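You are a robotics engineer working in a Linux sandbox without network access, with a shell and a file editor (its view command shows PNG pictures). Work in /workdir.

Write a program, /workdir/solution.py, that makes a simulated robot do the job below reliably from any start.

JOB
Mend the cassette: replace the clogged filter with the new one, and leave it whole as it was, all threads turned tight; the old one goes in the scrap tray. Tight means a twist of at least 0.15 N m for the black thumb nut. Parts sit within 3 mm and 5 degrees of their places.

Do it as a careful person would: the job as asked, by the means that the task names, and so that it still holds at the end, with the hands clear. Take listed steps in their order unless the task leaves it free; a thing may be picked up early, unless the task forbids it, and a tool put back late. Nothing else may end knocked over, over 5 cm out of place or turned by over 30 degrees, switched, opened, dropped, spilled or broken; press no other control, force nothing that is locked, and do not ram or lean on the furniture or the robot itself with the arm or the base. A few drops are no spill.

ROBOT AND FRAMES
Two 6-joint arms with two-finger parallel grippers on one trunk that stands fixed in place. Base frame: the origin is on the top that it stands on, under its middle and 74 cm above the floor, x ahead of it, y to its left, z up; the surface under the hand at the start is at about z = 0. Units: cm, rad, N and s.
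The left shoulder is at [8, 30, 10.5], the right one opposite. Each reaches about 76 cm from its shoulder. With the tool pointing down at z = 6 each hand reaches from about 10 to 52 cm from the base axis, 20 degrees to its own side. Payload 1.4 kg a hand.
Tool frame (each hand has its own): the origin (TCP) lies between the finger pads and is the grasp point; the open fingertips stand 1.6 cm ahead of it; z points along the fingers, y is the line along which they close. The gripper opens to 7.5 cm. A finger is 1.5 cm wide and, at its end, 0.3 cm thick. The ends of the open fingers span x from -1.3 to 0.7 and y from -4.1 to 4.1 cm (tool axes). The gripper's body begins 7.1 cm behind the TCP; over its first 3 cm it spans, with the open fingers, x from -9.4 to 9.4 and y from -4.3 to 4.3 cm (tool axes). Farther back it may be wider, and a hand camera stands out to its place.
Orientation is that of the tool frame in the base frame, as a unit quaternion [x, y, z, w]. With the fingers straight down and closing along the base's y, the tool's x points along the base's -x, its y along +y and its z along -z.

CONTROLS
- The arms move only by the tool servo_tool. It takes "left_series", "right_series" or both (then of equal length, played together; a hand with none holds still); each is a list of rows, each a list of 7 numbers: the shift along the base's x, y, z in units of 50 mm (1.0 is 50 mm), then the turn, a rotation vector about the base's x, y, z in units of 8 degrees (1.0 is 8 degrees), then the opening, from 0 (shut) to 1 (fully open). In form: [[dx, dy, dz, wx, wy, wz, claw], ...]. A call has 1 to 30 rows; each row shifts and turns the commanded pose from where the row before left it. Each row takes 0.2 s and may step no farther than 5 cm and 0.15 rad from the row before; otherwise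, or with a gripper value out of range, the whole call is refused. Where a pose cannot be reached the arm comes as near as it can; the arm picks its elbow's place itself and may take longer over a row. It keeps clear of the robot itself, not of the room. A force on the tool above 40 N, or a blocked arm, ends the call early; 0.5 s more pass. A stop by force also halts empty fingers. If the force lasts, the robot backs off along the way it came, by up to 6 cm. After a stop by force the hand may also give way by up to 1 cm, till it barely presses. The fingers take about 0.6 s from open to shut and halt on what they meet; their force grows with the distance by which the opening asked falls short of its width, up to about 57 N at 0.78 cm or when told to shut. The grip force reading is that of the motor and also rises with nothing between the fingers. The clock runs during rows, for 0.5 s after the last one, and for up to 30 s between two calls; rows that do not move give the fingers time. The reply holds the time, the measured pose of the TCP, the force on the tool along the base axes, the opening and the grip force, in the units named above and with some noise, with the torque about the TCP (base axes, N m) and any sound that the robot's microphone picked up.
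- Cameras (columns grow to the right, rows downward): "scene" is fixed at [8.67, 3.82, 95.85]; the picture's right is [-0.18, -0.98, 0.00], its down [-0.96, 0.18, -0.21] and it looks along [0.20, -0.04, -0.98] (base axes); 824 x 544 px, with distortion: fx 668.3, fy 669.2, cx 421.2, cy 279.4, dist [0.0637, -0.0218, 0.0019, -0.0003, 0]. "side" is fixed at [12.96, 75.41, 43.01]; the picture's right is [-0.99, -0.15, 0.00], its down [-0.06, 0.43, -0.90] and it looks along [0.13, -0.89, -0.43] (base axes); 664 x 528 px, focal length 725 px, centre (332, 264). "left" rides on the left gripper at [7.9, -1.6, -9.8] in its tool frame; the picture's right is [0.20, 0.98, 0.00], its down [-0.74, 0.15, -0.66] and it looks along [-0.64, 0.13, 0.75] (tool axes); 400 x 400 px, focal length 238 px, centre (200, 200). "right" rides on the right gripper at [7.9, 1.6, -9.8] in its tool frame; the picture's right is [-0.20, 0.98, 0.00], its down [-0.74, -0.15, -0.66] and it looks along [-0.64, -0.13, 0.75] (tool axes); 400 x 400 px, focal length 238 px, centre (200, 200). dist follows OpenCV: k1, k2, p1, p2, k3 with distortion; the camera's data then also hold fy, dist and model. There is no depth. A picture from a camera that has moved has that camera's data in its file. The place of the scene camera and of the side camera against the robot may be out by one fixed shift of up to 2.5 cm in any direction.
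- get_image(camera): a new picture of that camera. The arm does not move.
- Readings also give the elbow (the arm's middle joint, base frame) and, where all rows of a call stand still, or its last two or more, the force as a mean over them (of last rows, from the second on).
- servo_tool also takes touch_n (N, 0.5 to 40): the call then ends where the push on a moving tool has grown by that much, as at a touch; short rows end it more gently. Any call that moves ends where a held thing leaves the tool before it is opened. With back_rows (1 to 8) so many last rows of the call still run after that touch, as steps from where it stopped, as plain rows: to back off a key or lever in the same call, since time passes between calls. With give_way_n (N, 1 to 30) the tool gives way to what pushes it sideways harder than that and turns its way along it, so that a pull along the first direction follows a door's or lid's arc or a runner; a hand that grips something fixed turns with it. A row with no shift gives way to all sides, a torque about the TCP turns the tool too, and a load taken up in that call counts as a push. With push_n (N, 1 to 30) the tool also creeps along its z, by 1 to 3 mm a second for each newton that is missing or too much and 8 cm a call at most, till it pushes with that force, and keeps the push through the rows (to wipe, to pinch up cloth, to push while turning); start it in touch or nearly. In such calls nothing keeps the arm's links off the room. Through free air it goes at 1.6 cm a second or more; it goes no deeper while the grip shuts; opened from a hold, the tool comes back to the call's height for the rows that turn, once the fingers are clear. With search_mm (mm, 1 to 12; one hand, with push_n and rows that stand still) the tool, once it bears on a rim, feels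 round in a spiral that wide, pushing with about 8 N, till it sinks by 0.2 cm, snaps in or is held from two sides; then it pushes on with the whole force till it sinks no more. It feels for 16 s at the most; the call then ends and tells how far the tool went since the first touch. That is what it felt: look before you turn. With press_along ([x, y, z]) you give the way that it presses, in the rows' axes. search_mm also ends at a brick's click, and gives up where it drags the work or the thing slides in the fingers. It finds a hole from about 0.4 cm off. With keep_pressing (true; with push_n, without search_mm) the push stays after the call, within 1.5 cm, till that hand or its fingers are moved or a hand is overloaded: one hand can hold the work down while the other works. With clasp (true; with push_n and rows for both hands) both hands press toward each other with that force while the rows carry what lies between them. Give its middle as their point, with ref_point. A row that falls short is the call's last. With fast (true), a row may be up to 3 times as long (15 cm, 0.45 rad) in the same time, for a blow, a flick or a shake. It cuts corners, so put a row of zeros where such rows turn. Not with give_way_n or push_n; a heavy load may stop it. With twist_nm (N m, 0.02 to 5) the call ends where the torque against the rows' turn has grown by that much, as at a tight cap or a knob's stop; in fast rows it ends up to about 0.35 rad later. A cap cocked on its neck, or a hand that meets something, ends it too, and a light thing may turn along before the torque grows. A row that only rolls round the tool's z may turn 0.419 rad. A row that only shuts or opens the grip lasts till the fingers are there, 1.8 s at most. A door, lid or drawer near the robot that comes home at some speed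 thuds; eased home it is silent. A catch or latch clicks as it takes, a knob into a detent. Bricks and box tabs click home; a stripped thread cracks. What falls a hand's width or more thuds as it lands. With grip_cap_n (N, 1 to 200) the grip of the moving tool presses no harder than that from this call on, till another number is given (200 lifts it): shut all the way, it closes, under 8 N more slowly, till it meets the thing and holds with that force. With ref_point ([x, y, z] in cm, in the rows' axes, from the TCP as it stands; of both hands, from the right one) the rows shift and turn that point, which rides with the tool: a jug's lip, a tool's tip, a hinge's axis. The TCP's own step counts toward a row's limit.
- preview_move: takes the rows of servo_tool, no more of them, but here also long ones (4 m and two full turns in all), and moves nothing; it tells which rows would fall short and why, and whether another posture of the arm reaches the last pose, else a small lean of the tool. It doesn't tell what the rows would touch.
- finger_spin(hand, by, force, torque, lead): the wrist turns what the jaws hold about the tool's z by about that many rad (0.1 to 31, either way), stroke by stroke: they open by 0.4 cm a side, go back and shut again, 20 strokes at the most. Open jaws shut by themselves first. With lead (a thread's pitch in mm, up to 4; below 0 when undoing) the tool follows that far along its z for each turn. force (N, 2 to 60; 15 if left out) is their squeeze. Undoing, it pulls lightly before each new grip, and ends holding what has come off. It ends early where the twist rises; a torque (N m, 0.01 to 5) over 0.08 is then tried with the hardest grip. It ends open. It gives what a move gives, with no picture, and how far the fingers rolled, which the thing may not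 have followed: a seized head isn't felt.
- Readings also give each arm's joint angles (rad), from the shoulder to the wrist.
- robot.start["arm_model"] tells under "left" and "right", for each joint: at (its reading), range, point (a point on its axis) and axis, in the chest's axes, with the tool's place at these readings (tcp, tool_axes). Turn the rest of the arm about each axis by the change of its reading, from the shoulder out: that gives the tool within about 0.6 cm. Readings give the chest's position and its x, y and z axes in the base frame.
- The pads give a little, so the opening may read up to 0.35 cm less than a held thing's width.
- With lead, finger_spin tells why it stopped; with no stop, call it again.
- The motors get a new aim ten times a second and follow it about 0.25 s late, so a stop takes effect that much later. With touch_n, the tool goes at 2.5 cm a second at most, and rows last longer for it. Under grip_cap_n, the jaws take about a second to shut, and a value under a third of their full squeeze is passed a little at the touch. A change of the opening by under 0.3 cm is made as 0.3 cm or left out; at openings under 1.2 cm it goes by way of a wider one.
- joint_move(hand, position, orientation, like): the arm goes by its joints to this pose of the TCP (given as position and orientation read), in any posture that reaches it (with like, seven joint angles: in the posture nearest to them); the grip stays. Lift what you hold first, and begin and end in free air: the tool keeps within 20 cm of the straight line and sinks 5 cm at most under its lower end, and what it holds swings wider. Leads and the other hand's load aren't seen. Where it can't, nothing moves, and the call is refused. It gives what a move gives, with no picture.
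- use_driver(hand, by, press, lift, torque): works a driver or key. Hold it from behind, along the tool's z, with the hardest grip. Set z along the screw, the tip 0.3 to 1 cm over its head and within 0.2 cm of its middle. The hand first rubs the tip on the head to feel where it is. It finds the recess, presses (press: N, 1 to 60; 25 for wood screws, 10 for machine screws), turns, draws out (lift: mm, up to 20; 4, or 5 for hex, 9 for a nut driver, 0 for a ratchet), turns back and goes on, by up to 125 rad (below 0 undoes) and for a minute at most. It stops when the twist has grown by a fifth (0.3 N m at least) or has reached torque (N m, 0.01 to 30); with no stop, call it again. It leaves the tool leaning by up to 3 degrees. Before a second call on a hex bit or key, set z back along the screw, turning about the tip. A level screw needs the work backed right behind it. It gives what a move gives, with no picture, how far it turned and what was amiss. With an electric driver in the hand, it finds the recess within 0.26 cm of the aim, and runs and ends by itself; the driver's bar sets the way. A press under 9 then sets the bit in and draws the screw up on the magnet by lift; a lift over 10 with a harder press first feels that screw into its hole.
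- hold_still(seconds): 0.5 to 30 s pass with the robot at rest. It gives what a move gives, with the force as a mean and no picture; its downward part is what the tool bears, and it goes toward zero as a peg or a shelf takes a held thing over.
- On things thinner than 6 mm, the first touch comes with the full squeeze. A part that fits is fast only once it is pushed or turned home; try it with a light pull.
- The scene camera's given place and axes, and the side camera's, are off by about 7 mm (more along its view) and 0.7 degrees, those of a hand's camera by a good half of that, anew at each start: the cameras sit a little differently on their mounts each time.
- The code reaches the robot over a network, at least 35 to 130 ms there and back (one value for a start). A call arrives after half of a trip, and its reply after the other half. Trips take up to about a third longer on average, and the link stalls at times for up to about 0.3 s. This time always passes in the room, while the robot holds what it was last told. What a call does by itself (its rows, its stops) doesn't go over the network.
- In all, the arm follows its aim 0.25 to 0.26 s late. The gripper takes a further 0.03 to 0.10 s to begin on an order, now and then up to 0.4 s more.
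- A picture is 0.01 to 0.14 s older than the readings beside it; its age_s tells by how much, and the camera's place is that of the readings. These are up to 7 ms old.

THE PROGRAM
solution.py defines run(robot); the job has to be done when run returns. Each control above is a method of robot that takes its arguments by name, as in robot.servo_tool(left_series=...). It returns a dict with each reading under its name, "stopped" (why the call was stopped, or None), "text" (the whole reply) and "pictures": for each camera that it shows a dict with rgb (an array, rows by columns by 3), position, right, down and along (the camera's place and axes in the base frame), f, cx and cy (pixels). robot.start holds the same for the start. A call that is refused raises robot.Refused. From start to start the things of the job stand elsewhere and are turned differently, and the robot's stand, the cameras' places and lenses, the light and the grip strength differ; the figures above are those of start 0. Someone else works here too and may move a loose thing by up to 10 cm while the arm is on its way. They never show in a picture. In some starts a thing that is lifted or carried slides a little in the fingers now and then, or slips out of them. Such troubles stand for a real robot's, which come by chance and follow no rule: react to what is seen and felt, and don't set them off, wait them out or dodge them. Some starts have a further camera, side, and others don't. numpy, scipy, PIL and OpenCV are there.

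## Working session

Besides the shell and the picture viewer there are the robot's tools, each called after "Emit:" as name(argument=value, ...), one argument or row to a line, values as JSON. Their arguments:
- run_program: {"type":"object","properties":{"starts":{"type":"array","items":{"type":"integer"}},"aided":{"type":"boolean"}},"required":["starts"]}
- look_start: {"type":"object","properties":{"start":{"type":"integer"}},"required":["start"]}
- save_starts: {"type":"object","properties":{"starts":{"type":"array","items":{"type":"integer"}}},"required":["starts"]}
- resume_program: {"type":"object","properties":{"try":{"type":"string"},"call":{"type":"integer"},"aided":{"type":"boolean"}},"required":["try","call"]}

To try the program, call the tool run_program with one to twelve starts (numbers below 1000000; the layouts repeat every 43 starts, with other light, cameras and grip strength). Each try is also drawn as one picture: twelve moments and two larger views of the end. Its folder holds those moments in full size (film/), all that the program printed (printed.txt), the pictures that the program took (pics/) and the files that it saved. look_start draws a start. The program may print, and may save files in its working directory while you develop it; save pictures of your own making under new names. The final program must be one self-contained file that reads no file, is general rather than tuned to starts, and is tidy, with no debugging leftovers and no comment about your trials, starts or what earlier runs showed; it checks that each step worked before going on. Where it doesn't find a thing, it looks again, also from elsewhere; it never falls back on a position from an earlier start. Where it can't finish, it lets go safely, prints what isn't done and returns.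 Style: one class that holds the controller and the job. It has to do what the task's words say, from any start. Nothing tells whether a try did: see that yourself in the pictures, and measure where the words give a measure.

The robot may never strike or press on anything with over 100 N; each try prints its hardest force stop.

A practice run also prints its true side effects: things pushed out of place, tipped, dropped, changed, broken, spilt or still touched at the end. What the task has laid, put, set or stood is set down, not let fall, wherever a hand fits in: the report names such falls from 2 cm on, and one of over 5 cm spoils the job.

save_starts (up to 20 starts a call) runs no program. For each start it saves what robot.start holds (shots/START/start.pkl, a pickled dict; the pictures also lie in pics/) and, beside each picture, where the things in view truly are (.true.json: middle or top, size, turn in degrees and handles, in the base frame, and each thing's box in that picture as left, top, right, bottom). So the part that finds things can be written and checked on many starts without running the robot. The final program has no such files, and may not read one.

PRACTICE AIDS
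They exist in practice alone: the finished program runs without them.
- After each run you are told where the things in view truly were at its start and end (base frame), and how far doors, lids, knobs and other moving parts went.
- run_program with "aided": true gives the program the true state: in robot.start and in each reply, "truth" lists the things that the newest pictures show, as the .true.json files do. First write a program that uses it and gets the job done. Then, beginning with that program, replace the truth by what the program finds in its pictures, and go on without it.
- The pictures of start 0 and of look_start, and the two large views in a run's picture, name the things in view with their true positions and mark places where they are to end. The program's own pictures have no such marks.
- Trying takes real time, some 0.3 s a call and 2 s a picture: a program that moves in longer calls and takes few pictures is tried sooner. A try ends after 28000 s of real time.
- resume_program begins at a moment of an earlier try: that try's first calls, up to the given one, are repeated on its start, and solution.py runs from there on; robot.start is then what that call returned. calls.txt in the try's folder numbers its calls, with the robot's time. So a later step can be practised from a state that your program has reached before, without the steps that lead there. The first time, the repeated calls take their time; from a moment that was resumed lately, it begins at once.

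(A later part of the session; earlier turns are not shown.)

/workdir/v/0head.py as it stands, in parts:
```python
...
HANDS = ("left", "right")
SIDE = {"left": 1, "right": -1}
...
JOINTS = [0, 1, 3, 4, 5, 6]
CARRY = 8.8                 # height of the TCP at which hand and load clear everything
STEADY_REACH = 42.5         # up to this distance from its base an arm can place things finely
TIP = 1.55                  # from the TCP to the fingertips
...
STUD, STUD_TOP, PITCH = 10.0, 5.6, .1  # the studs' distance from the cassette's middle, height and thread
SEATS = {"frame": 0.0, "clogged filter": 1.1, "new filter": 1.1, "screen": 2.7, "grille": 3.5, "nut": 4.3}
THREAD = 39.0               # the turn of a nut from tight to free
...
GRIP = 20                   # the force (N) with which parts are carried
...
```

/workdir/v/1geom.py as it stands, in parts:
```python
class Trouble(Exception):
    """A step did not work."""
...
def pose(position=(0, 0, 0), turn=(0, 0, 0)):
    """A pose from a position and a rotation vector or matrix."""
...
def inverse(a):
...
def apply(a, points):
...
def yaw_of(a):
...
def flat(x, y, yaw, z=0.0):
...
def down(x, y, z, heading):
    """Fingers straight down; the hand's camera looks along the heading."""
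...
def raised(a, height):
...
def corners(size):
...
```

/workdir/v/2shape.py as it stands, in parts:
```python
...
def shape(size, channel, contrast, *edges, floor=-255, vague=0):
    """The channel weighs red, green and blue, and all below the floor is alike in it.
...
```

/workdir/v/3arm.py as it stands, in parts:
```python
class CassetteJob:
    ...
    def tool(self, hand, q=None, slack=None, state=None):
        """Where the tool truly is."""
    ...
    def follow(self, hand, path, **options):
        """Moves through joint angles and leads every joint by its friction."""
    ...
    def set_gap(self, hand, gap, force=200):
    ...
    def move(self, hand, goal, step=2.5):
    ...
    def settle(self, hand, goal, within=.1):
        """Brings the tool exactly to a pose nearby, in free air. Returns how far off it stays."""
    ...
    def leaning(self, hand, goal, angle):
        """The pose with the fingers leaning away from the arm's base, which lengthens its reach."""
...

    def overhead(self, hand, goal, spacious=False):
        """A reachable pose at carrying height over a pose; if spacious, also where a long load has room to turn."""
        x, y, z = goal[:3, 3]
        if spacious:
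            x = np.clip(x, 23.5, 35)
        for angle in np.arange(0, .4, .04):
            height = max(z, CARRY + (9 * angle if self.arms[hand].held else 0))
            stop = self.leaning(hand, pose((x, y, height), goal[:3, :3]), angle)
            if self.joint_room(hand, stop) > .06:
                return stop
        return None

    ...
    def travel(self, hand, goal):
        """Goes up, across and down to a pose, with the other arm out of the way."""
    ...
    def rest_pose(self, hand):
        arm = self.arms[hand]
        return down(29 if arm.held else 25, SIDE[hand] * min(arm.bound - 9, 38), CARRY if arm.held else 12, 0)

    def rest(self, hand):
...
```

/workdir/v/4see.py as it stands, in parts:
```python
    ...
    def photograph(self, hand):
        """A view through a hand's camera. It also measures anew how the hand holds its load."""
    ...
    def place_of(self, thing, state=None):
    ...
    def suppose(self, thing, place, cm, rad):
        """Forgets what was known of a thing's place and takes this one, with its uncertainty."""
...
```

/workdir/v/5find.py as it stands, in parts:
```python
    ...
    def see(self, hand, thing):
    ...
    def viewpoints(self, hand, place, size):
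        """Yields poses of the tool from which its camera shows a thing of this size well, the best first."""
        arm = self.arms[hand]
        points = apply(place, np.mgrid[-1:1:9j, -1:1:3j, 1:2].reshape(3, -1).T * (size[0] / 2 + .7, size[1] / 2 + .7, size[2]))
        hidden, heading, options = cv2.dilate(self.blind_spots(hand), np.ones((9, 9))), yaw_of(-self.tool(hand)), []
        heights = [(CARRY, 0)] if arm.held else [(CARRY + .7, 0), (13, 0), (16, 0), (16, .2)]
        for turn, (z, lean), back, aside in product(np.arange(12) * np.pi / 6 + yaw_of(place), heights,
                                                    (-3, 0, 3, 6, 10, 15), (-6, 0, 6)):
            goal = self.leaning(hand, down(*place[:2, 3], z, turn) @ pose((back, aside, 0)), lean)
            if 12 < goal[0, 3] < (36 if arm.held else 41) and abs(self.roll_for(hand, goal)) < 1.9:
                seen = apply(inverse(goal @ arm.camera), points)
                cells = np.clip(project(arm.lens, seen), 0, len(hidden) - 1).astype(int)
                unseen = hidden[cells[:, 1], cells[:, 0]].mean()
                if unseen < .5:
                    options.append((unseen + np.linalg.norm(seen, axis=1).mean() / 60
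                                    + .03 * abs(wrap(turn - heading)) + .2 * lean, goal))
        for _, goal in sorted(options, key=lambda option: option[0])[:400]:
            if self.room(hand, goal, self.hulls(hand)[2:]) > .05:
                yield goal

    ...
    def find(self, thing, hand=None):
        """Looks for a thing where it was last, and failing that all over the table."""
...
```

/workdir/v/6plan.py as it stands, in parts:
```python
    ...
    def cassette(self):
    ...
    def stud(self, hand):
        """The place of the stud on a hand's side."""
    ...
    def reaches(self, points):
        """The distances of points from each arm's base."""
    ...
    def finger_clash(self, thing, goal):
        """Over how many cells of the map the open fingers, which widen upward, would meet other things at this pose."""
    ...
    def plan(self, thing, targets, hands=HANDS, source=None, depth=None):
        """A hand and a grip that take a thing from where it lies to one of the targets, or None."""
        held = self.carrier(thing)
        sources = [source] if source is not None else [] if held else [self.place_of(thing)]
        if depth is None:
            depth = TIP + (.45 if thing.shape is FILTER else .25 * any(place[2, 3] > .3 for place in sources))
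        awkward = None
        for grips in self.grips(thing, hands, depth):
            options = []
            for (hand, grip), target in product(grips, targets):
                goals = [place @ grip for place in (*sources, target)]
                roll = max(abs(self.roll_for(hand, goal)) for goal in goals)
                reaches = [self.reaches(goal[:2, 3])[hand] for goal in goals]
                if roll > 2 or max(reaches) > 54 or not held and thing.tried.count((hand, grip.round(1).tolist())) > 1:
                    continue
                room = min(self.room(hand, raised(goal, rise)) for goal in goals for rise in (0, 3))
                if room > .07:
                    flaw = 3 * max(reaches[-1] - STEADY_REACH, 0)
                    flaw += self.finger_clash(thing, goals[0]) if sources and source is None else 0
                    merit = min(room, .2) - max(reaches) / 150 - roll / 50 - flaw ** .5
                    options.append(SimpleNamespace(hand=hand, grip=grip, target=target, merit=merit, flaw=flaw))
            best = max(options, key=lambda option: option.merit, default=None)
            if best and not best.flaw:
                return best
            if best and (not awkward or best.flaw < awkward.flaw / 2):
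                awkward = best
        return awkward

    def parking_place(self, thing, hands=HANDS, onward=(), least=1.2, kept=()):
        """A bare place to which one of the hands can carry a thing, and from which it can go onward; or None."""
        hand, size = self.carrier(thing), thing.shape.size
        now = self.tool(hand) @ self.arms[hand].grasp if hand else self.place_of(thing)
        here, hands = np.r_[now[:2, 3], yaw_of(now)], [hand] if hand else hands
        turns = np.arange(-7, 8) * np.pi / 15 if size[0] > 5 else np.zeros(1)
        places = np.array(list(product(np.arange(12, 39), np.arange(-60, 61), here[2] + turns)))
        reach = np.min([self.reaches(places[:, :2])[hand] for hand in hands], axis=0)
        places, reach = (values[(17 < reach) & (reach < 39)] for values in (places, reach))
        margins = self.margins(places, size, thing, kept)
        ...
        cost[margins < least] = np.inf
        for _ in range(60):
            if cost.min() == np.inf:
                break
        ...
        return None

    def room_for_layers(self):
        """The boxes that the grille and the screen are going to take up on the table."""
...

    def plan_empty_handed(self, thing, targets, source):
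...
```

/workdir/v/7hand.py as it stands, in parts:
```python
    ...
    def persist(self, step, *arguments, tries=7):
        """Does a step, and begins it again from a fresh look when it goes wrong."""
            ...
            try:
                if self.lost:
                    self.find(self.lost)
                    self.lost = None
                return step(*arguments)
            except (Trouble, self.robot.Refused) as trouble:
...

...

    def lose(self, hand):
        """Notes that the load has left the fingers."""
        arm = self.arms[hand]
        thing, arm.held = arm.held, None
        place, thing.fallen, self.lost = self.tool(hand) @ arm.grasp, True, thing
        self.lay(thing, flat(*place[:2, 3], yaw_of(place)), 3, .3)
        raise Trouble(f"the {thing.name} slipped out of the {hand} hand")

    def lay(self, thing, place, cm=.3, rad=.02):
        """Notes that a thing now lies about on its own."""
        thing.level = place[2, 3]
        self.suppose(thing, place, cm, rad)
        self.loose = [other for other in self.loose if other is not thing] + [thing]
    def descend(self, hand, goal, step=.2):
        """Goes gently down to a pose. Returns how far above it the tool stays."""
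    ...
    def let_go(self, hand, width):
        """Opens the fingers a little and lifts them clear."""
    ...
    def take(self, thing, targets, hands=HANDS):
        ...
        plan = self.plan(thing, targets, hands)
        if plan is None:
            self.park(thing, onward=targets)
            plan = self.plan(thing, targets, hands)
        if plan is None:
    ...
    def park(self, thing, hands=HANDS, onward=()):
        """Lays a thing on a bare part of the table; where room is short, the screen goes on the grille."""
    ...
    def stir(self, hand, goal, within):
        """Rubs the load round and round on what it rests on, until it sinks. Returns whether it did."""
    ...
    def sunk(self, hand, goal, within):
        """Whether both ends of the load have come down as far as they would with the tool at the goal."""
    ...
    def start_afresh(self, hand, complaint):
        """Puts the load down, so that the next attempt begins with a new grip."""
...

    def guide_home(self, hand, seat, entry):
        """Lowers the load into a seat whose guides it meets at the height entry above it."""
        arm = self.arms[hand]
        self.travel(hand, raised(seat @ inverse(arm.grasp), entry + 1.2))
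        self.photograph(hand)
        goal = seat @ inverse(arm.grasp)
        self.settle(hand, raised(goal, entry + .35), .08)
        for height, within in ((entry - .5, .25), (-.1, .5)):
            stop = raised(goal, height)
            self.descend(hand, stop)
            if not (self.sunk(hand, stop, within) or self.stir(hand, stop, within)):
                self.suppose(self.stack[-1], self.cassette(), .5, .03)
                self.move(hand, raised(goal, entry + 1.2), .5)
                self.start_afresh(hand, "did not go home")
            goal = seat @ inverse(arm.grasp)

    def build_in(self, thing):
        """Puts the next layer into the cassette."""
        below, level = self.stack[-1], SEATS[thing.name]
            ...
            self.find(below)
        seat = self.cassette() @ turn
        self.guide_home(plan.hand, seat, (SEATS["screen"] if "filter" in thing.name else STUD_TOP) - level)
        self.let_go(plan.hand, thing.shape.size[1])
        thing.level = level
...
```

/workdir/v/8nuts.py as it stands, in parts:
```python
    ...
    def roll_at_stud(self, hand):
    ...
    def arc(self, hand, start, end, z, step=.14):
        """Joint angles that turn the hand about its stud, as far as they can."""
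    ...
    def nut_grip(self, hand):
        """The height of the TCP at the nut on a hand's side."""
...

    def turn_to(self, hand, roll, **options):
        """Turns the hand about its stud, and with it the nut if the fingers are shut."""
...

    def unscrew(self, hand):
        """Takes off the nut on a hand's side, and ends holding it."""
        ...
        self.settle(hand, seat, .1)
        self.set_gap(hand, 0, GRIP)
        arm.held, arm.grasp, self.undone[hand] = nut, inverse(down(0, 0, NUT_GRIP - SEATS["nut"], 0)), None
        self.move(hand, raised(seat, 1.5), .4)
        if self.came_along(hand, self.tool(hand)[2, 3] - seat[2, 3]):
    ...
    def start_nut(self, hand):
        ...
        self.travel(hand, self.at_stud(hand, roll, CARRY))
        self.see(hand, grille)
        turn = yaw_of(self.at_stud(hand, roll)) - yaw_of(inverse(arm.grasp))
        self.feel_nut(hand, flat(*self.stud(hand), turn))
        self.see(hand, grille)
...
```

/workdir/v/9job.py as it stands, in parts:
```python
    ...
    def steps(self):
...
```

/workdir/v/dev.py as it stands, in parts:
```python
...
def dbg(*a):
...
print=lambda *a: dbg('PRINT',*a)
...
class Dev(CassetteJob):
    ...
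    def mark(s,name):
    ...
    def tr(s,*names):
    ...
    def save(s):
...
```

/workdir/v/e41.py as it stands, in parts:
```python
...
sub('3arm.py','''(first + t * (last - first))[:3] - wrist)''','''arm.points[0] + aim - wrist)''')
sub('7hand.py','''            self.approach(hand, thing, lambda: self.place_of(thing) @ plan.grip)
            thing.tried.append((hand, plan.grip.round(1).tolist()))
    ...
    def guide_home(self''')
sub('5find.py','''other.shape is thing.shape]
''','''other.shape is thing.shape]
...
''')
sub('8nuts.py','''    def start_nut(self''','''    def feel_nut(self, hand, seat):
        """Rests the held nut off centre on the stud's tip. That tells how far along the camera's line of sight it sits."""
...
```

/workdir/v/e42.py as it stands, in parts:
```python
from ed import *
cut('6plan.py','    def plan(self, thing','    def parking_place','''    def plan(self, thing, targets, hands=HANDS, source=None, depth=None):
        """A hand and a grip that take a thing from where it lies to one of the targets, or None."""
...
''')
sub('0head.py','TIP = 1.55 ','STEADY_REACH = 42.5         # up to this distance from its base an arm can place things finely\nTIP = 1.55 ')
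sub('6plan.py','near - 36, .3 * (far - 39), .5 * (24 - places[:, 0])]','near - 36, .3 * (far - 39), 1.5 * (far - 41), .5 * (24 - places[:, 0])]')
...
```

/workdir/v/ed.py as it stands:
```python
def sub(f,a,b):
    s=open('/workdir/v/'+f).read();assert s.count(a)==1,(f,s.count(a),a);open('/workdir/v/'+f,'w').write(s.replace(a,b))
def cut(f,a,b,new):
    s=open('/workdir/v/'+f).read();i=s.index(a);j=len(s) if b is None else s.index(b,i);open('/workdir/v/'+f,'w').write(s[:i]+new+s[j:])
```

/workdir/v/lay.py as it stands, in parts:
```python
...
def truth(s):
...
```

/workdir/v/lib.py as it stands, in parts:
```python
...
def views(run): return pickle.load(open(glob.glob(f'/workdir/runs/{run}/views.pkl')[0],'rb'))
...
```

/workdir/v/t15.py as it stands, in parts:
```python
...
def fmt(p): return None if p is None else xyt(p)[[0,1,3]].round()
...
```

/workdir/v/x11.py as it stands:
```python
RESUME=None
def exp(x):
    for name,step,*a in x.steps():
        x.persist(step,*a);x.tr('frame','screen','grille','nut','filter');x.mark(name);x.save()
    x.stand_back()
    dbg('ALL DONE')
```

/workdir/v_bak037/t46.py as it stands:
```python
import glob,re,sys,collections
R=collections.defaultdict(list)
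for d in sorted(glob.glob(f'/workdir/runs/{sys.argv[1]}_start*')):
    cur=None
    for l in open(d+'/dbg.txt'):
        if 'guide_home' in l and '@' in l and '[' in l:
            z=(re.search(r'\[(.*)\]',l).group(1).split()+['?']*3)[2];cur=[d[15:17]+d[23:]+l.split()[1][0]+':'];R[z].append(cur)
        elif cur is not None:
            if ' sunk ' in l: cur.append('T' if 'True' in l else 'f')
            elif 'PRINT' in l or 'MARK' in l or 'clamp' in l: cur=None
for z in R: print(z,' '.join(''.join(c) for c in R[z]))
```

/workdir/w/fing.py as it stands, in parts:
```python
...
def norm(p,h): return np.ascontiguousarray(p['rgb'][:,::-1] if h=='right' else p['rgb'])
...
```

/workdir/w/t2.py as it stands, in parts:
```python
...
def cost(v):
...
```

```bash
cd /workdir/v; cat t46.py | head -30; python3 - <<'EOF'
from lib import *
for run,rng in (('038_start69',range(120,156)),('038_start85',range(94,116))):
    V=views(run);print(run)
    for i in rng:
        v=V[i];t=v['truth']
        if not v['held']: print(i,v['n'],'-',[n['centre'] for n in t['nuts']]);continue
        est=(v['tool']@v['grasp'])[:3,3]
        n=min(t['nuts'],key=lambda n:np.linalg.norm(np.array(n['centre'][:2])-est[:2]))
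        print(i,v['n'],'est',est,'true',n['centre'],n['tilt'],'frame',t['cassette frame']['centre'][:2],t['cassette frame']['yaw'],'grille',t['grille']['centre'],t['grille']['yaw'],'inhand',v['grasp'][:3,3])
EOF
```

```text
import glob,re,sys,collections,numpy as np
R=collections.defaultdict(list)
for d in sorted(glob.glob(f'/workdir/runs/{sys.argv[1]}_start*')):
    cur=None
    for l in open(d+'/dbg.txt'):
        if 'guide_home' in l and '@' in l and '[' in l:
            p=np.array(re.search(r'\[(.*)\]',l).group(1).split(),float);h=l.split()[1][0];cur=[d[15:17]+'_'+d[23:]+h,'',':'];R[p[2]].append(cur)
        elif cur is not None:
            if ' sunk ' in l:
                cur.append('T' if 'True' in l else 'f');g=np.array(re.search(r'\[(.*)\]',l).group(1).split(),float)
                cur[1]='%.0f'%np.hypot(g[0]-6,g[1]-(30 if h=='l' else -30))+('o' if np.hypot(*(g-p)[:2])>1.2 else '')
            elif 'PRINT' in l or 'MARK' in l or 'clamp' in l: cur=None
for z in R: print(z,len(R[z]),'clean reach',' '.join(sorted(c[1] for c in R[z] if ''.join(c[3:])=='TT')),'\n   ',' '.join(''.join(c) for c in R[z] if ''.join(c[3:])!='TT'))
038_start69
120 688 est [28.74 -0.23  7.08] true [30.6, -0.1, 7.6] 1 frame [35.1, 3.7] -113.0 grille [35.2, 3.7, 3.9] -113.0 inhand [0.06 0.02 1.55]
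121 691 est [29.24 -5.54  7.06] true [31.2, -5.3, 7.7] 0 frame [35.1, 3.7] -113.0 grille [35.2, 3.7, 3.9] -113.0 inhand [0.06 0.02 1.55]
122 699 est [29.46 -5.12  6.76] true [31.5, -5.0, 7.4] 0 frame [35.1, 3.7] -113.0 grille [35.2, 3.7, 3.9] -113.0 inhand [0.1  0.03 1.51]
123 701 est [29.26 -5.43  6.77] true [31.2, -5.3, 7.3] 0 frame [35.1, 3.7] -113.0 grille [35.2, 3.7, 3.9] -113.0 inhand [0.09 0.03 1.51]
124 708 est [29.26 -5.46  5.62] true [31.3, -5.4, 6.3] 1 frame [35.1, 3.7] -113.0 grille [35.2, 3.7, 3.9] -113.0 inhand [0.09 0.03 1.51]
125 710 est [29.32 -5.44  5.69] true [31.3, -5.4, 6.3] 1 frame [35.1, 3.7] -113.0 grille [35.2, 3.7, 3.9] -113.0 inhand [0.09 0.03 1.51]
126 712 est [29.29 -5.49  5.63] true [31.3, -5.4, 6.3] 1 frame [35.1, 3.7] -113.0 grille [35.2, 3.7, 3.9] -113.0 inhand [0.09 0.03 1.51]
127 714 est [29.39 -5.53  5.62] true [31.5, -5.5, 6.3] 1 frame [35.1, 3.7] -113.0 grille [35.2, 3.7, 3.9] -113.0 inhand [0.09 0.03 1.51]
128 717 est [ 26.55 -20.03   7.46] true [28.6, -19.7, 8.0] 0 frame [35.1, 3.7] -113.0 grille [35.2, 3.7, 3.9] -113.0 inhand [0.09 0.03 1.51]
129 719 est [ 23.97 -19.04   7.43] true [26.0, -18.8, 7.9] 0 frame [35.1, 3.7] -113.0 grille [35.2, 3.7, 3.9] -113.0 inhand [0.09 0.02 1.52]
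130 729 - [[39.0, 12.9, 5.0], [25.9, -18.8, 0.7]]
131 740 est [ 23.96 -19.04   7.11] true [25.9, -18.8, 7.6] 0 frame [35.1, 3.7] -113.0 grille [35.2, 3.7, 3.9] -113.0 inhand [0.07 0.02 1.55]
132 742 est [33.98  4.25  7.17] true [35.9, 4.4, 7.8] 3 frame [35.1, 3.7] -113.0 grille [35.2, 3.7, 3.9] -113.0 inhand [0.07 0.02 1.55]
133 744 est [28.64 -0.1   6.99] true [30.5, 0.1, 7.6] 1 frame [35.1, 3.7] -113.0 grille [35.2, 3.7, 3.9] -113.0 inhand [0.08 0.02 1.55]
134 747 est [29.12 -5.52  7.05] true [31.1, -5.3, 7.7] 0 frame [35.1, 3.7] -113.0 grille [35.2, 3.7, 3.9] -113.0 inhand [0.07 0.02 1.55]
135 753 est [29.53 -5.08  6.64] true [31.5, -5.0, 7.3] 0 frame [35.1, 3.7] -113.0 grille [35.2, 3.8, 3.9] -113.0 inhand [0.09 0.02 1.53]
136 755 est [29.1  -5.59  6.71] true [31.0, -5.5, 7.3] 1 frame [35.1, 3.7] -113.0 grille [35.2, 3.8, 3.9] -113.0 inhand [0.09 0.03 1.53]
137 763 est [29.32 -5.5   5.59] true [31.3, -5.4, 6.3] 1 frame [35.1, 3.7] -113.0 grille [35.2, 3.8, 3.9] -113.0 inhand [0.08 0.03 1.54]
138 765 est [29.36 -5.45  5.62] true [31.3, -5.4, 6.3] 1 frame [35.1, 3.7] -113.0 grille [35.2, 3.8, 3.9] -113.0 inhand [0.08 0.03 1.54]
139 767 est [29.38 -5.45  5.62] true [31.4, -5.4, 6.3] 1 frame [35.1, 3.7] -113.0 grille [35.2, 3.8, 3.9] -113.0 inhand [0.08 0.03 1.54]
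140 769 est [29.42 -5.46  5.63] true [31.4, -5.5, 6.3] 1 frame [35.1, 3.7] -113.0 grille [35.2, 3.8, 3.9] -113.0 inhand [0.08 0.03 1.54]
141 772 est [ 26.56 -19.02   7.32] true [28.6, -18.8, 7.8] 0 frame [35.1, 3.7] -113.0 grille [35.2, 3.8, 3.9] -113.0 inhand [0.08 0.02 1.54]
142 774 est [ 24.05 -17.97   7.39] true [26.0, -17.8, 7.9] 0 frame [35.1, 3.7] -113.0 grille [35.2, 3.8, 3.9] -113.0 inhand [0.08 0.02 1.54]
143 784 - [[39.0, 12.9, 5.0], [26.0, -17.8, 0.7]]
144 794 est [ 24.08 -17.91   7.09] true [26.1, -17.7, 7.6] 0 frame [35.1, 3.7] -113.0 grille [35.2, 3.8, 3.9] -113.0 inhand [0.02 0.02 1.55]
145 796 est [33.83  4.14  7.04] true [35.7, 4.3, 7.7] 2 frame [35.1, 3.7] -113.0 grille [35.2, 3.8, 3.9] -113.0 inhand [0.02 0.01 1.55]
146 798 est [33.48  3.5   6.76] true [35.3, 3.7, 7.5] 1 frame [35.1, 3.7] -113.0 grille [35.2, 3.8, 3.9] -113.0 inhand [0.02 0.01 1.55]
147 801 est [29.2  -5.42  6.98] true [31.1, -5.3, 7.6] 0 frame [35.1, 3.7] -113.0 grille [35.2, 3.8, 3.9] -113.0 inhand [0.02 0.01 1.55]
148 807 est [29.5  -5.06  6.82] true [31.5, -5.0, 7.5] 0 frame [35.1, 3.7] -113.0 grille [35.2, 3.8, 3.9] -113.0 inhand [0.02 0.01 1.54]
149 809 est [29.33 -5.38  6.72] true [31.2, -5.3, 7.4] 0 frame [35.1, 3.7] -113.0 grille [35.2, 3.8, 3.9] -113.0 inhand [0.01 0.01 1.54]
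150 814 est [29.29 -5.43  5.58] true [31.2, -5.4, 6.3] 1 frame [35.1, 3.7] -113.0 grille [35.2, 3.8, 3.9] -113.0 inhand [-0.    0.01  1.54]
151 816 est [29.19 -5.47  5.06] true [31.2, -5.5, 5.6] 0 frame [35.1, 3.7] -113.0 grille [35.2, 3.8, 3.9] -113.0 inhand [0.15 0.03 1.54]
152 818 est [29.23 -5.44  5.03] true [31.2, -5.5, 5.6] 0 frame [35.1, 3.7] -113.0 grille [35.2, 3.8, 3.9] -113.0 inhand [0.14 0.03 1.54]
153 827 - [[39.3, 13.1, 5.0], [31.2, -5.2, 5.6]]
154 837 - [[39.3, 13.1, 5.0], [31.2, -5.2, 5.6]]
155 903 - [[39.5, 13.1, 5.0], [30.9, -5.0, 5.0]]
038_start85
94 484 est [28.6  -7.68  7.32] true [29.3, -8.0, 8.0] 0 frame [24.7, -4.2] -65.0 grille [24.7, -4.3, 3.9] -65.0 inhand [0.01 0.05 1.55]
95 486 est [19.4   5.06  7.24] true [20.3, 4.8, 8.0] 1 frame [24.7, -4.2] -65.0 grille [24.7, -4.3, 3.9] -65.0 inhand [-0.01  0.05  1.55]
96 492 est [19.37  5.4   6.79] true [20.3, 5.2, 7.4] 1 frame [24.7, -4.2] -65.0 grille [24.7, -4.3, 3.9] -65.0 inhand [0.05 0.03 1.47]
97 494 est [19.7   4.98  6.83] true [20.6, 4.8, 7.5] 1 frame [24.7, -4.2] -65.0 grille [24.7, -4.3, 3.9] -65.0 inhand [0.05 0.03 1.47]
98 502 est [19.74  4.88  5.62] true [20.6, 4.7, 6.3] 1 frame [24.7, -4.2] -65.0 grille [24.7, -4.3, 3.9] -65.0 inhand [0.06 0.03 1.47]
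99 504 est [19.7   4.83  5.63] true [20.6, 4.6, 6.3] 1 frame [24.7, -4.2] -65.0 grille [24.7, -4.3, 3.9] -65.0 inhand [0.05 0.03 1.48]
100 506 est [19.68  4.79  5.62] true [20.5, 4.6, 6.3] 1 frame [24.7, -4.2] -65.0 grille [24.7, -4.3, 3.9] -65.0 inhand [0.05 0.03 1.48]
101 508 est [19.71  4.77  5.62] true [20.6, 4.6, 6.3] 1 frame [24.7, -4.2] -65.0 grille [24.7, -4.3, 3.9] -65.0 inhand [0.05 0.03 1.48]
102 511 est [18.73 12.98  7.43] true [19.8, 12.8, 8.1] 1 frame [24.7, -4.2] -65.0 grille [24.7, -4.3, 3.9] -65.0 inhand [0.05 0.03 1.48]
103 513 est [16.15 11.84  7.42] true [17.1, 11.8, 8.1] 1 frame [24.7, -4.2] -65.0 grille [24.7, -4.3, 3.9] -65.0 inhand [0.05 0.03 1.48]
104 523 - [[16.9, 11.8, 0.7], [18.7, -13.2, 0.7]]
105 533 est [16.03 11.99  7.12] true [17.0, 11.9, 7.8] 0 frame [24.7, -4.2] -65.0 grille [24.7, -4.3, 3.9] -65.0 inhand [0.21 0.03 1.55]
106 535 est [23.67 -4.27  7.32] true [24.4, -4.4, 8.0] 0 frame [24.7, -4.2] -65.0 grille [24.7, -4.3, 3.9] -65.0 inhand [0.22 0.04 1.55]
107 537 est [28.49 -7.88  7.33] true [29.2, -8.1, 8.0] 0 frame [24.7, -4.2] -65.0 grille [24.7, -4.3, 3.9] -65.0 inhand [0.22 0.04 1.55]
108 539 est [19.25  4.97  7.17] true [20.2, 4.7, 7.9] 1 frame [24.7, -4.2] -65.0 grille [24.7, -4.3, 3.9] -65.0 inhand [0.22 0.04 1.55]
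109 547 est [19.47  5.39  6.73] true [20.4, 5.2, 7.4] 0 frame [24.7, -4.2] -65.0 grille [24.7, -4.3, 3.9] -65.0 inhand [0.3  0.03 1.46]
110 549 est [19.68  5.06  6.78] true [20.6, 4.9, 7.4] 0 frame [24.7, -4.2] -65.0 grille [24.7, -4.3, 3.9] -65.0 inhand [0.3  0.03 1.46]
111 556 est [19.68  5.04  5.09] true [20.7, 4.9, 5.7] 0 frame [24.7, -4.2] -66.0 grille [24.8, -4.3, 3.9] -66.0 inhand [0.3  0.03 1.46]
112 558 est [19.67  5.05  4.95] true [20.7, 4.9, 5.6] 0 frame [24.8, -4.2] -66.0 grille [24.8, -4.3, 3.9] -66.0 inhand [0.3  0.02 1.47]
113 567 - [[20.7, 5.2, 5.6], [18.7, -13.2, 0.7]]
114 576 - [[20.7, 5.2, 5.6], [18.7, -13.2, 0.7]]
115 639 - [[21.3, 5.4, 5.0], [18.7, -13.2, 0.7]]
```

```bash
cd /workdir/v; for b in 033 036 037 038; do echo $b; python3 t46.py $b | sed 's/clean reach.*//' | tr '\n' ' ' | sed 's/  */ /g'; echo; done
```

```text
033
1.1 9 33_18r35o:fTT 33_19l35:fTT 33_5l36:fTT 33_7r39:fTT 2.7 9 33_18r37:fTT 3.5 9 4.92 23 33_18r32:ffTT 33_33l33:ffff 33_33l33:ffff 33_33l33:fffTT 33_37r23:ffff 33_37r23:ffff 33_37r23:ffff 33_37r23:ffTT 33_7l36:ffff 33_7l36:fffTT 33_8l24:ffTT 
036
1.1 15 36_10l36:ffTffff 36_10l: 36_14l31o:ffff 36_14l: 36_14l27:Tffff 36_14l27:Tffff 36_14l26:Tffff 36_14l26:fffTffff 36_14l27o:ffff 2.7 6 36_11r34:fTT 3.5 8 36_10l44:ffTT 36_15l40:ffTT 36_18l: 36_18l31o:fTT 36_9r: 4.92 10 36_10r30:fffTT 36_18l28:TfffT 36_39r: 
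037
1.1 13 37_28l36:fTT 37_29l36:fTT 37_30l41:fffTffff 2.7 13 37_17l35:fTT 37_24r44:ffff 37_25l39:fTT 37_32l34o:fffTT 3.5 12 4.92 25 37_24r35:ffff 37_31r33:fTT 37_34r30:fTT 
038
1.1 11 38_81l28:fTT 2.7 15 38_61l38:fTT 38_66r: 38_69r49o:ffff 38_69r: 38_69r49o:ffff 38_79r35:fTT 38_81l28:ffTT 38_82r36:fTT 3.5 11 38_70r36:fTT 38_78r36:ffTT 38_83r35:fTT 4.92 25 38_50l36:fTT 38_69r34:ffff 38_69r34:ffff 38_69r34:fTT 38_70l34:fffTT 38_78l33:fTT 38_83r30:ffTT 38_85l29:ffff 
```

```bash
cd /workdir/v; python3 - <<'EOF'
from lib import *
V=views('038_start66')
for i in range(77,90):
    v=V[i];t=v['truth']
    print(i,v['n'],v['hand'],v['held'],'frame',t['cassette frame']['centre'][:2],t['cassette frame']['yaw'],'filter',t['new filter']['centre'],'grille',t['grille']['centre'],t['grille']['yaw'])
cv2.imwrite('a.png',np.hstack([V[i]['picture']['rgb'][...,::-1] for i in (80,81,82,83)]))
EOF
awk '/MARK put in the new filter/{f=1} f' ../runs/038_start66/dbg.txt | grep -v "torque grew\|settle\|  grasp [0-9]" | cut -c1-150 | head -60
```

```text
77 419 right new filter frame [21.9, -2.2] -71.0 filter [21.9, -2.3, 1.9] grille [35.1, -12.2, 0.4] -84.0
78 426 right None frame [21.9, -2.2] -71.0 filter [21.9, -2.2, 1.9] grille [35.1, -12.2, 0.4] -84.0
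79 436 right screen frame [21.9, -2.2] -71.0 filter [21.9, -2.2, 1.9] grille [35.1, -12.2, 0.4] -84.0
80 438 right screen frame [21.9, -2.2] -71.0 filter [21.9, -2.2, 1.9] grille [35.1, -12.2, 0.4] -84.0
81 440 right screen frame [16.3, 2.7] -95.0 filter [16.3, 2.6, 1.9] grille [35.1, -12.2, 0.4] -84.0
82 444 right screen frame [17.2, 1.5] -90.0 filter [17.2, 1.5, 1.9] grille [35.1, -12.2, 0.4] -84.0
83 447 right screen frame [16.3, 1.7] -95.0 filter [16.3, 1.6, 1.9] grille [35.1, -12.2, 0.4] -84.0
84 449 right screen frame [16.3, 1.7] -95.0 filter [16.3, 1.6, 1.9] grille [35.1, -12.2, 0.4] -84.0
85 451 right screen frame [16.3, 1.7] -95.0 filter [16.3, 1.6, 1.9] grille [35.1, -12.2, 0.4] -84.0
86 462 right None frame [16.3, 1.7] -95.0 filter [16.3, 1.6, 1.9] grille [35.1, -12.2, 0.4] -84.0
87 472 right screen frame [16.3, 1.7] -95.0 filter [16.3, 1.6, 1.9] grille [35.1, -12.2, 0.4] -84.0
88 475 right screen frame [16.3, 1.7] -95.0 filter [16.3, 1.6, 1.9] grille [35.1, -12.2, 0.4] -84.0
89 478 right screen frame [16.3, 1.7] -95.0 filter [16.3, 1.6, 1.9] grille [35.1, -12.2, 0.4] -84.0
MARK put in the new filter call 423 t 797.00 cpu 31.77 02:21:37
build_in screen @ 423 797.00
 take screen .. @ 423 797.00
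     learn 78 shown 0.73 share 1.00 u 12 [ 0.01  0.12  0.2   0.01 -0.19  0.16]
  recognise view screen -> 0.11
  grasp right [ 30.62 -29.51   1.6  157.26] 5.60 20 @ 426 803.30
   descend right [ 30.62 -29.51   1.9  157.26] 0.40 -> 0.03
   descend right [ 30.62 -29.51   1.3  157.26] -> 0.37
 locate right new filter 2 @ 436 821.20
     learn 80 shown 0.61 share 1.00 u 2 [ 0.12  0.07  0.07  0.07  0.08 -0.05]
  recognise view new filter -> 0.12
  recognise view new filter -> None
     learn 82 shown 0.59 share 1.00 u 0 [ 0.    0.    0.04  0.03  0.09 -0.  ]
  recognise view new filter -> 7.84
     learn 83 shown 0.66 share 1.00 u 0 [ 0.51  0.    0.06  0.02  0.11 -0.01]
  recognise view new filter -> 1.51
 guide_home right [ 17.07   1.64   2.7  -94.24] 2.90 @ 447 845.40
PRINT Trying again: a place is out of the right hand's reach.
build_in screen @ 447 845.40
 take screen .. @ 447 845.40
  park screen @ 447 845.40
   parking_place screen .. .. 1.20 .. -> [ 25. -20.   0.  85.]
   take screen .. .. @ 447 845.40
   set_down right [ 25. -20.   0.  85.] @ 449 849.70
    descend right [ 25.39 -15.64   1.6  -92.81] 0.40 -> 0.09
     learn 86 shown 0.85 share 1.00 u 0 [ 0.22  0.01 -0.03  0.17 -0.03  0.25]
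  recognise view screen -> 0.13
  grasp right [ 24.97 -20.05   1.55  85.29] 5.60 20 @ 462 876.60
   descend right [ 24.97 -20.05   1.85  85.29] 0.40 -> 0.02
   descend right [ 24.97 -20.05   1.3   85.29] -> 0.26
 locate right new filter 2 @ 472 894.50
     learn 88 shown 0.56 share 0.93 u 10 [-0.14  0.01 -0.1   0.35  0.23  0.16]
  recognise view new filter -> 0.02
     learn 89 shown 0.60 share 1.00 u 3 [ 0.05  0.02  0.05 -0.03 -0.02  0.01]
  recognise view new filter -> 0.05
 guide_home right [ 17.08   1.59   2.7  -94.5 ] 2.90 @ 478 905.00
  descend right [ 17.05   1.49   6.69 -94.4 ] -> 0.03
  sunk right [ 17.05   1.49   6.69 -94.4 ] 0.25 -> True
  descend right [ 17.05   1.49   4.19 -94.35] -> 0.14
  sunk right [ 17.05   1.49   4.19 -94.35] 0.50 -> True
    truth [('casse', 16.3, 1.6, 2.8, -95.0, 0), ('displ', 38.4, 53.0, 1.7, -93.0, 0), ('dust ', 16.4, 1.6, 3.1, -95.0, 0), ('grill', 35.1, -12.2, 0.4,
MARK put in the screen call 491 t 928.10 cpu 35.89 02:24:25
build_in grille @ 491 928.10
 take grille .. @ 491 928.10
     learn 93 shown 0.90 share 1.00 u 4 [ 0.25 -0.23 -0.04 -0.23 -0.26 -0.47]
  recognise view grille -> 0.23
  grasp right [ 35.92 -12.02   1.55 -83.56] 5.60 20 @ 494 932.80
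   descend right [ 35.92 -12.02   1.85 -83.56] 0.40 -> -0.03
   descend right [ 35.92 -12.02   1.3  -83.56] -> 0.30
 locate right screen 2 @ 504 950.40
   !! 506 954.70 {'stopped': 'stopped in row 8 (right hand): the held thing left the tool; the commanded pose is now the measured one'}
PRINT Trying again: the grille slipped out of the right hand.
find grille @ 510 960.10
 locate right grille 2 @ 510 960.10
     learn 95 shown 1.00 share 1.00 u 1 [ 0.31  1.9  -0.06 -0.19 -0.08 11.05]
  recognise view grille -> 3.58
     learn 96 shown 1.00 share 1.00 u 1 [-0.01  0.01  0.03  0.24 -0.09 -0.03]
  recognise view grille -> 0.04
build_in grille @ 514 968.70
 take grille .. @ 514 968.70
```

View /workdir/v/a.png

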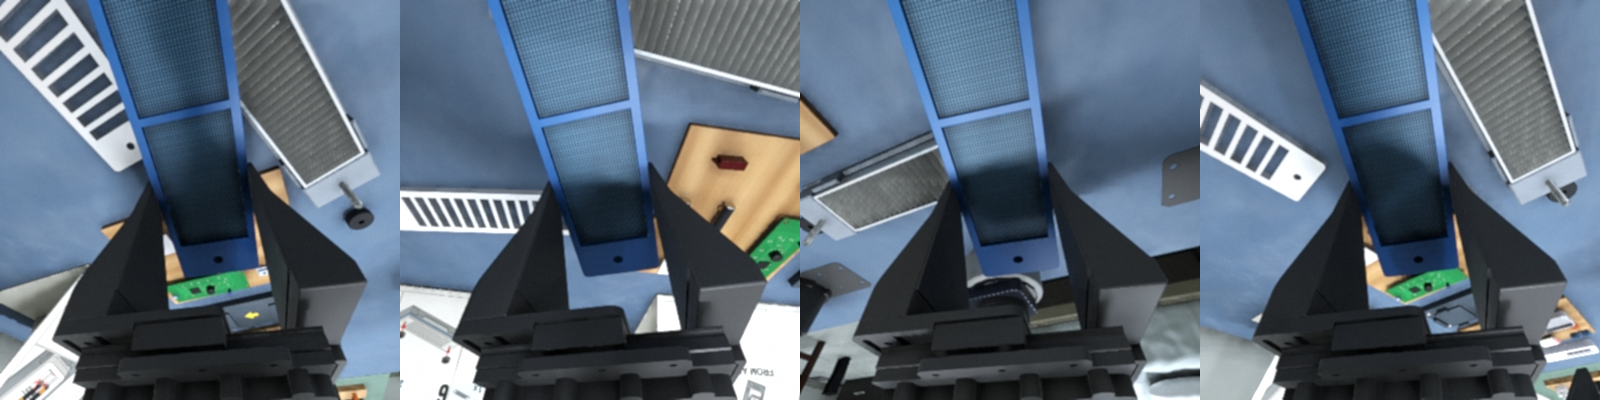

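```bash
cd /workdir/v; cp -r /workdir/v /workdir/v_bak038 2>/dev/null; cat > e44.py <<'EOF'
from ed import *
# --- load-aware height
sub('0head.py','''CARRY = 8.8                 # height of the TCP at which hand and load clear everything
''','''CARRY = 8.8                 # height of the TCP at which the hand clears everything
CLEAR = 7.0                 # height at which the lowest corner of a load does
''')
sub('3arm.py','''    def overhead(self, hand, goal, spacious=False):''','''    def aloft(self, hand, goal):
        """The pose, raised as far as a load that hangs low or askew needs it."""
        arm = self.arms[hand]
        lowest = apply(goal @ arm.grasp, corners(arm.held.shape.size))[:, 2].min() if arm.held else CLEAR
        return raised(goal, max(CLEAR - lowest, 0))

    def overhead(self, hand, goal, spacious=False):''')
sub('3arm.py','''            stop = self.leaning(hand, pose((x, y, height), goal[:3, :3]), angle)
''','''            stop = self.aloft(hand, self.leaning(hand, pose((x, y, height), goal[:3, :3]), angle))
''')
sub('3arm.py','''        return down(29 if arm.held else 25, SIDE[hand] * min(arm.bound - 9, 38), CARRY if arm.held else 12, 0)
''','''        x, z = (29, CARRY) if arm.held else (25, 12)
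        return self.aloft(hand, down(x, SIDE[hand] * min(arm.bound - 9, 38), z, 0))
''')
sub('5find.py','''            goal = self.leaning(hand, down(*place[:2, 3], z, turn) @ pose((back, aside, 0)), lean)
''','''            goal = self.aloft(hand, self.leaning(hand, down(*place[:2, 3], z, turn) @ pose((back, aside, 0)), lean))
''')
# --- strain
cut('6plan.py','                reaches = [self.reaches(goal','            best = max(options','''                reach = max(self.reaches(goal[:2, 3])[hand] for goal in goals)
                if roll > 2 or reach > 54 or not held and thing.tried.count((hand, grip.round(1).tolist())) > 1:
                    continue
                room = min(self.room(hand, raised(goal, rise)) for goal in goals for rise in (0, 3))
                if room > .07:
                    strain = max(reach - STEADY_REACH, 0)
                    flaw = 3 * strain + (self.finger_clash(thing, goals[0]) if sources and source is None else 0)
                    merit = min(room, .2) - reach / 150 - roll / 50 - flaw ** .5
                    options.append(SimpleNamespace(hand=hand, grip=grip, target=target, merit=merit, flaw=flaw, strain=strain))
''')
cut('6plan.py','''        for _ in range(60):
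            if cost.min()''','    def room_for_layers','''        found, strain = None, np.inf
        for _ in range(60):
            if cost.min() == np.inf or strain < 1:
                break
            best = places[cost.argmin()]
            plans = [self.plan(thing, [flat(*best)], hands)]
            plans += [self.plan_empty_handed(thing, onward, flat(*best))] if onward and plans[0] else []
            if all(plans) and sum(plan.strain for plan in plans) < strain - 1.5:
                found, strain = flat(*best), sum(plan.strain for plan in plans)
            cost[np.linalg.norm((places - best) * (1, 1, 5), axis=1) < 3] = np.inf
        return found

''')
sub('7hand.py','''        if plan is None:
            self.park(thing, onward=targets)
''','''        if plan is None or self.reaches((plan.target @ plan.grip)[:2, 3])[plan.hand] > STEADY_REACH + 4:
            self.park(thing, onward=targets)
''')
# --- insertion attempts
cut('7hand.py','    def guide_home(self','    def build_in','''    def guide_home(self, hand, seat, entry):
        """Lowers the load into a seat whose guides it meets at the height entry above it. Returns whether it went in."""
        arm = self.arms[hand]
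        self.travel(hand, raised(seat @ inverse(arm.grasp), entry + 1.2))
        self.photograph(hand)
        goal = seat @ inverse(arm.grasp)
        self.settle(hand, raised(goal, entry + .35), .08)
        for height, within in ((entry - .5, .25), (-.1, .5)):
            stop = raised(goal, height)
            self.descend(hand, stop)
            if not (self.sunk(hand, stop, within) or self.stir(hand, stop, within)):
                self.suppose(self.stack[-1], self.cassette(), .5, .03)
                self.move(hand, raised(goal, entry + 1.2), .5)
                return False
            goal = seat @ inverse(arm.grasp)
        return True

''')
sub('7hand.py','''        seat = self.cassette() @ turn
        self.guide_home(plan.hand, seat, (SEATS["screen"] if "filter" in thing.name else STUD_TOP) - level)
''','''        entry = (SEATS["screen"] if "filter" in thing.name else STUD_TOP) - level
        if not self.guide_home(plan.hand, self.cassette() @ turn, entry):
            self.start_afresh(plan.hand, "did not go home")
''')
sub('8nuts.py','''        self.see(hand, grille)
        self.guide_home(hand, flat(*self.stud(hand), turn, level), STUD_TOP - level)
''','''        for offset in ((0, 0), (.12, 0), (-.06, .1), (-.06, -.1)):
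            self.see(hand, grille)
            if self.guide_home(hand, flat(*self.stud(hand) + offset, turn, level), STUD_TOP - level):
                break
        else:
            self.start_afresh(hand, "did not go onto its stud")
''')
# --- nut leaving the fingers
cut('8nuts.py','    def turn_to(self','    def unscrew','''    def check_nut(self, hand):
        """Makes sure that the shut fingers have the nut on their side squarely between them."""
        if abs(self.reading[hand + "_finger_gap"] - 2.5) > .4:
            self.let_go(hand, 2.6)
            self.suppose(self.stack[-1], self.cassette(), 1, .1)
            raise Trouble(f"the {hand} hand lost hold of its nut")

    def turn_to(self, hand, roll, **options):
        """Turns the hand about its stud, and with it the nut if the fingers are shut."""
        start, shut = self.roll_at_stud(hand), not self.arms[hand].gap
        path = self.arc(hand, start, roll, self.nut_grip(hand), .28 if shut else .42)
        if path:
            self.follow(hand, path, **options)
        if shut:
            self.check_nut(hand)
            self.undone[hand] += self.roll_at_stud(hand) - start

    def grip_anew(self, hand, roll, force):
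        self.set_gap(hand, 4.2)
        self.turn_to(hand, roll, fast=True)
        self.set_gap(hand, 0, force)
        self.check_nut(hand)

''')
sub('8nuts.py','''        self.set_gap(hand, 0, GRIP)
        arm.held, arm.grasp''','''        self.set_gap(hand, 0, GRIP)
        self.check_nut(hand)
        arm.held, arm.grasp''')
sub('7hand.py','''                if self.lost:
                    self.find(self.lost)
                    self.lost = None
''','''                if self.lost:
                    self.find_lost()
''')
sub('7hand.py','''    def lay(self, thing''','''    def find_lost(self):
        """Finds what has left the fingers. A nut that has stayed on its stud counts as still in its thread."""
        thing = self.lost
        self.find(thing)
        for hand in HANDS:
            if thing is self.things[hand + " nut"] and self.place_of(thing)[2, 3] > 3:
                self.find(self.stack[-1])
                if np.linalg.norm(self.state[thing.slot][:2] - self.stud(hand)) < .6:
                    self.loose.remove(thing)
                    self.undone[hand], thing.fallen = THREAD - 5, False
        self.lost = None

    def lay(self, thing''')
EOF
python3 e44.py; ./mk.sh x11.py; python3 t15.py > /tmp/t15_after2.txt; diff <(cut -d' ' -f1,3- /tmp/t15_after.txt) <(cut -d' ' -f1,3- /tmp/t15_after2.txt) | grep '^[>]' | sort -k2 -n -s | cut -c1-170; cut -d' ' -f1,2 /tmp/t15_after2.txt | sort -k2 -n | tail -4
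```

```text
> 7 mv 8 to [ 34.   2. -94.] r39:4/10 | str 4.2/4.2 | g 3.8 l21:0/0 | s 3.5 r19:2/0 | clo r29:2/0 | new l40:0/0 | s r41:2/0 | g l40:0/0
> 8 mv 17 to [  24.   10. -106.] l26:2/0 | str 4.2/4.2 | g 3.5 l35:0/0 | s 3.2 l22:0/0 | clo r26:2/0 | new l27:0/0 | s l27:0/0 | g l27:0/0
> 21 mv 6 to [ 23.   9. -94.] l27:0/0 | str 4.2/4.2 | g 3.9 l34:0/0 | s 4.4 r19:2/0 | clo r29:2/0 | new l27:0/0 | s r40:2/0 | g l27:0/0
> 24 mv 8 to [  32.    4. -117.] l37:0/0 | str 4.2/4.2 | g 4.0 l23:0/0 | s 3.9 r20:2/0 | clo r29:2/0 | new l37:0/0 | s r41:2/0 | g l37:0/0
> 26 mv 16 to [ 28.  -7. -88.] l41:2/0 | str 4.2/4.2 | g 3.6 l34:2/0 | s 3.8 r27:6/10 | clo r30:0/0 | new l42:2/0 | s r28:6/10 | g l41:2/0
> 38 mv 6 to [ 23.   5. -94.] l30:0/0 | str 4.2/4.2 | g 3.7 l24:0/0 | s 4.3 r21:0/0 | clo r35:0/0 | new l30:0/0 | s r39:0/0 | g l30:0/0
8 2s
33 3s
19 5s
37 5s
```

```bash
cd /workdir/v; cat > e45.py <<'EOF'
from ed import *
sub('6plan.py','''                    options.append(SimpleNamespace(hand=hand, grip=grip, target=target, merit=merit, flaw=flaw, strain=strain))
''','''                    options.append(SimpleNamespace(hand=hand, grip=grip, target=target, merit=merit, flaw=flaw,
                                                   strain=strain + max(abs(grip[0, 3]) - 2.5, 0)))
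''')
sub('8nuts.py','''            self.suppose(self.stack[-1], self.cassette(), 1, .1)
''','''            if self.undone[hand] > THREAD - 5:
                self.undone[hand] = None
                self.note_fall(self.things[hand + " nut"], flat(*self.stud(hand), 0))
''')
cut('7hand.py','    def lose(self','    def find_lost','''    def lose(self, hand):
        """Notes that the load has left the fingers."""
        arm = self.arms[hand]
        thing, arm.held = arm.held, None
        self.note_fall(thing, self.tool(hand) @ arm.grasp)
        raise Trouble(f"the {thing.name} slipped out of the {hand} hand")

    def note_fall(self, thing, place):
        thing.fallen, self.lost = True, thing
        self.lay(thing, flat(*place[:2, 3], yaw_of(place)), 3, .3)

''')
EOF
python3 e45.py; cat > x15.py <<'EOF'
RESUME=('038_start84','bring the cassette between the hands')
def _turn(s,h,roll,**k):
    shut=not s.arms[h].gap
    try: CassetteJob.turn_to(s,h,roll,**k)
    finally:
        s.robot.get_image(camera=h);T=s.tool(h)
        dbg('  stroke',shut,fmt(s.undone[h]),T[:3,3],'gap',s.reading[h+'_finger_gap'],[(t['centre'],t['yaw'],t['tilt']) for t in s.spy.truth['nuts']])
Dev.turn_to=_turn
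def exp(x):
    for name,step,*a in x.steps()[2:3]:
        x.persist(step,*a);x.tr('frame','screen','grille','nut','filter');x.mark(name);x.save()
    dbg('ALL DONE')
EOF
./mk.sh x11.py; python3 t15.py 26 8 23 18 | cut -c1-170; ./mk.sh x15.py
```

```text
26 2s mv 16 to [ 28.  -7. -88.] l41:2/0 | str 4.2/4.2 | g 3.6 l34:2/0 | s 4.0 r22:0/0 | clo r30:0/0 | new l42:2/0 | s r32:0/0 | g l41:2/0
8 1s mv 17 to [  24.   10. -106.] l26:2/0 | str 4.2/4.2 | g 3.5 l35:0/0 | s 3.2 l22:0/0 | clo r26:2/0 | new l27:0/0 | s l27:0/0 | g l27:0/0
23 1s mv 19 to [ 26.  -9. -77.] r29:0/0 | str 4.2/4.2 | g 4.2 r21:0/10 | s 2.7 r35:0/0 | clo r40:0/0 | new r29:0/0 | s r29:0/0 | g r29:0/10
18 1s mv 0 to [ 28.  -1. -69.] | str 4.2/4.2 | g 3.7 l32:0/0 | s 3.1 l32:0/0 | clo r24:0/0 | new r34:5/25 | s l38:0/0 | g l38:0/0
```

Emit:
resume_program(
  try="038_start84",
  call=114,
  aided=true,
)

```text
start 84: the program ran to its end; ended at 689 s after 294 calls; force stops 0; side effects: none; picture: runs/039_start84/film.png
truly, at the start (base frame, cm): cassette frame middle [39.1, -5.3, 2.8], turned -127.0 degrees; carbon pad middle [39.1, -5.3, 0.7], turned -127.0 degrees; new filter middle [17.0, 5.0, 0.8], turned -132.0 degrees; dust screen middle [39.1, -5.3, 3.1], turned -127.0 degrees; grille middle [39.1, -5.3, 3.9], turned -127.0 degrees; black thumb nut middle [45.2, 2.7, 5.0], turned -127.0 degrees; black thumb nut middle [33.1, -13.3, 5.0], turned -127.0 degrees; clogged filter middle [39.1, -5.3, 1.9], turned -127.0 degrees; scrap tray top [29.3, -26.5, 0.4], turned -100.0 degrees; battery lid middle [38.7, 39.2, 1.7], turned -90.0 degrees; black battery middle [31.9, 37.0, 1.5], turned -90.0 degrees; scrap tray middle [29.3, -26.5, 1.4], turned -100.0 degrees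; black battery middle [31.9, 41.4, 1.5], turned -90.0 degrees; parts board middle [32.9, 44.2, 0.8], turned -90.0 degrees; infrared window middle [25.3, 39.2, 1.4], turned -87.0 degrees; circuit board middle [35.9, 49.3, 2.1], turned -92.0 degrees
truly, at the end (base frame, cm): cassette frame middle [26.7, -3.6, 2.8], turned -97.0 degrees; carbon pad middle [26.7, -3.6, 0.7], turned -97.0 degrees; new filter middle [17.0, 5.0, 0.8], turned -132.0 degrees; dust screen middle [26.7, -3.6, 3.1], turned -97.0 degrees; grille middle [26.7, -3.6, 3.9], turned -97.0 degrees; black thumb nut middle [24.5, 18.9, 0.7], turned 52.0 degrees; black thumb nut middle [25.5, -13.6, 5.0], turned -108.0 degrees; clogged filter middle [26.7, -3.6, 1.9], turned -97.0 degrees; scrap tray top [29.3, -26.5, 0.4], turned -100.0 degrees; scrap tray middle [29.3, -26.5, 1.4], turned -100.0 degrees; black battery middle [31.9, 37.0, 1.5], turned -90.0 degrees; infrared window middle [25.3, 39.2, 1.4], turned -87.0 degrees; black battery middle [31.9, 41.4, 1.5], turned -90.0 degrees; battery lid middle [38.7, 39.2, 1.7], turned -90.0 degrees; parts board middle [32.9, 44.2, 0.8], turned -90.0 degrees; key mat middle [26.1, 49.4, 1.2], turned -90.0 degrees
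```

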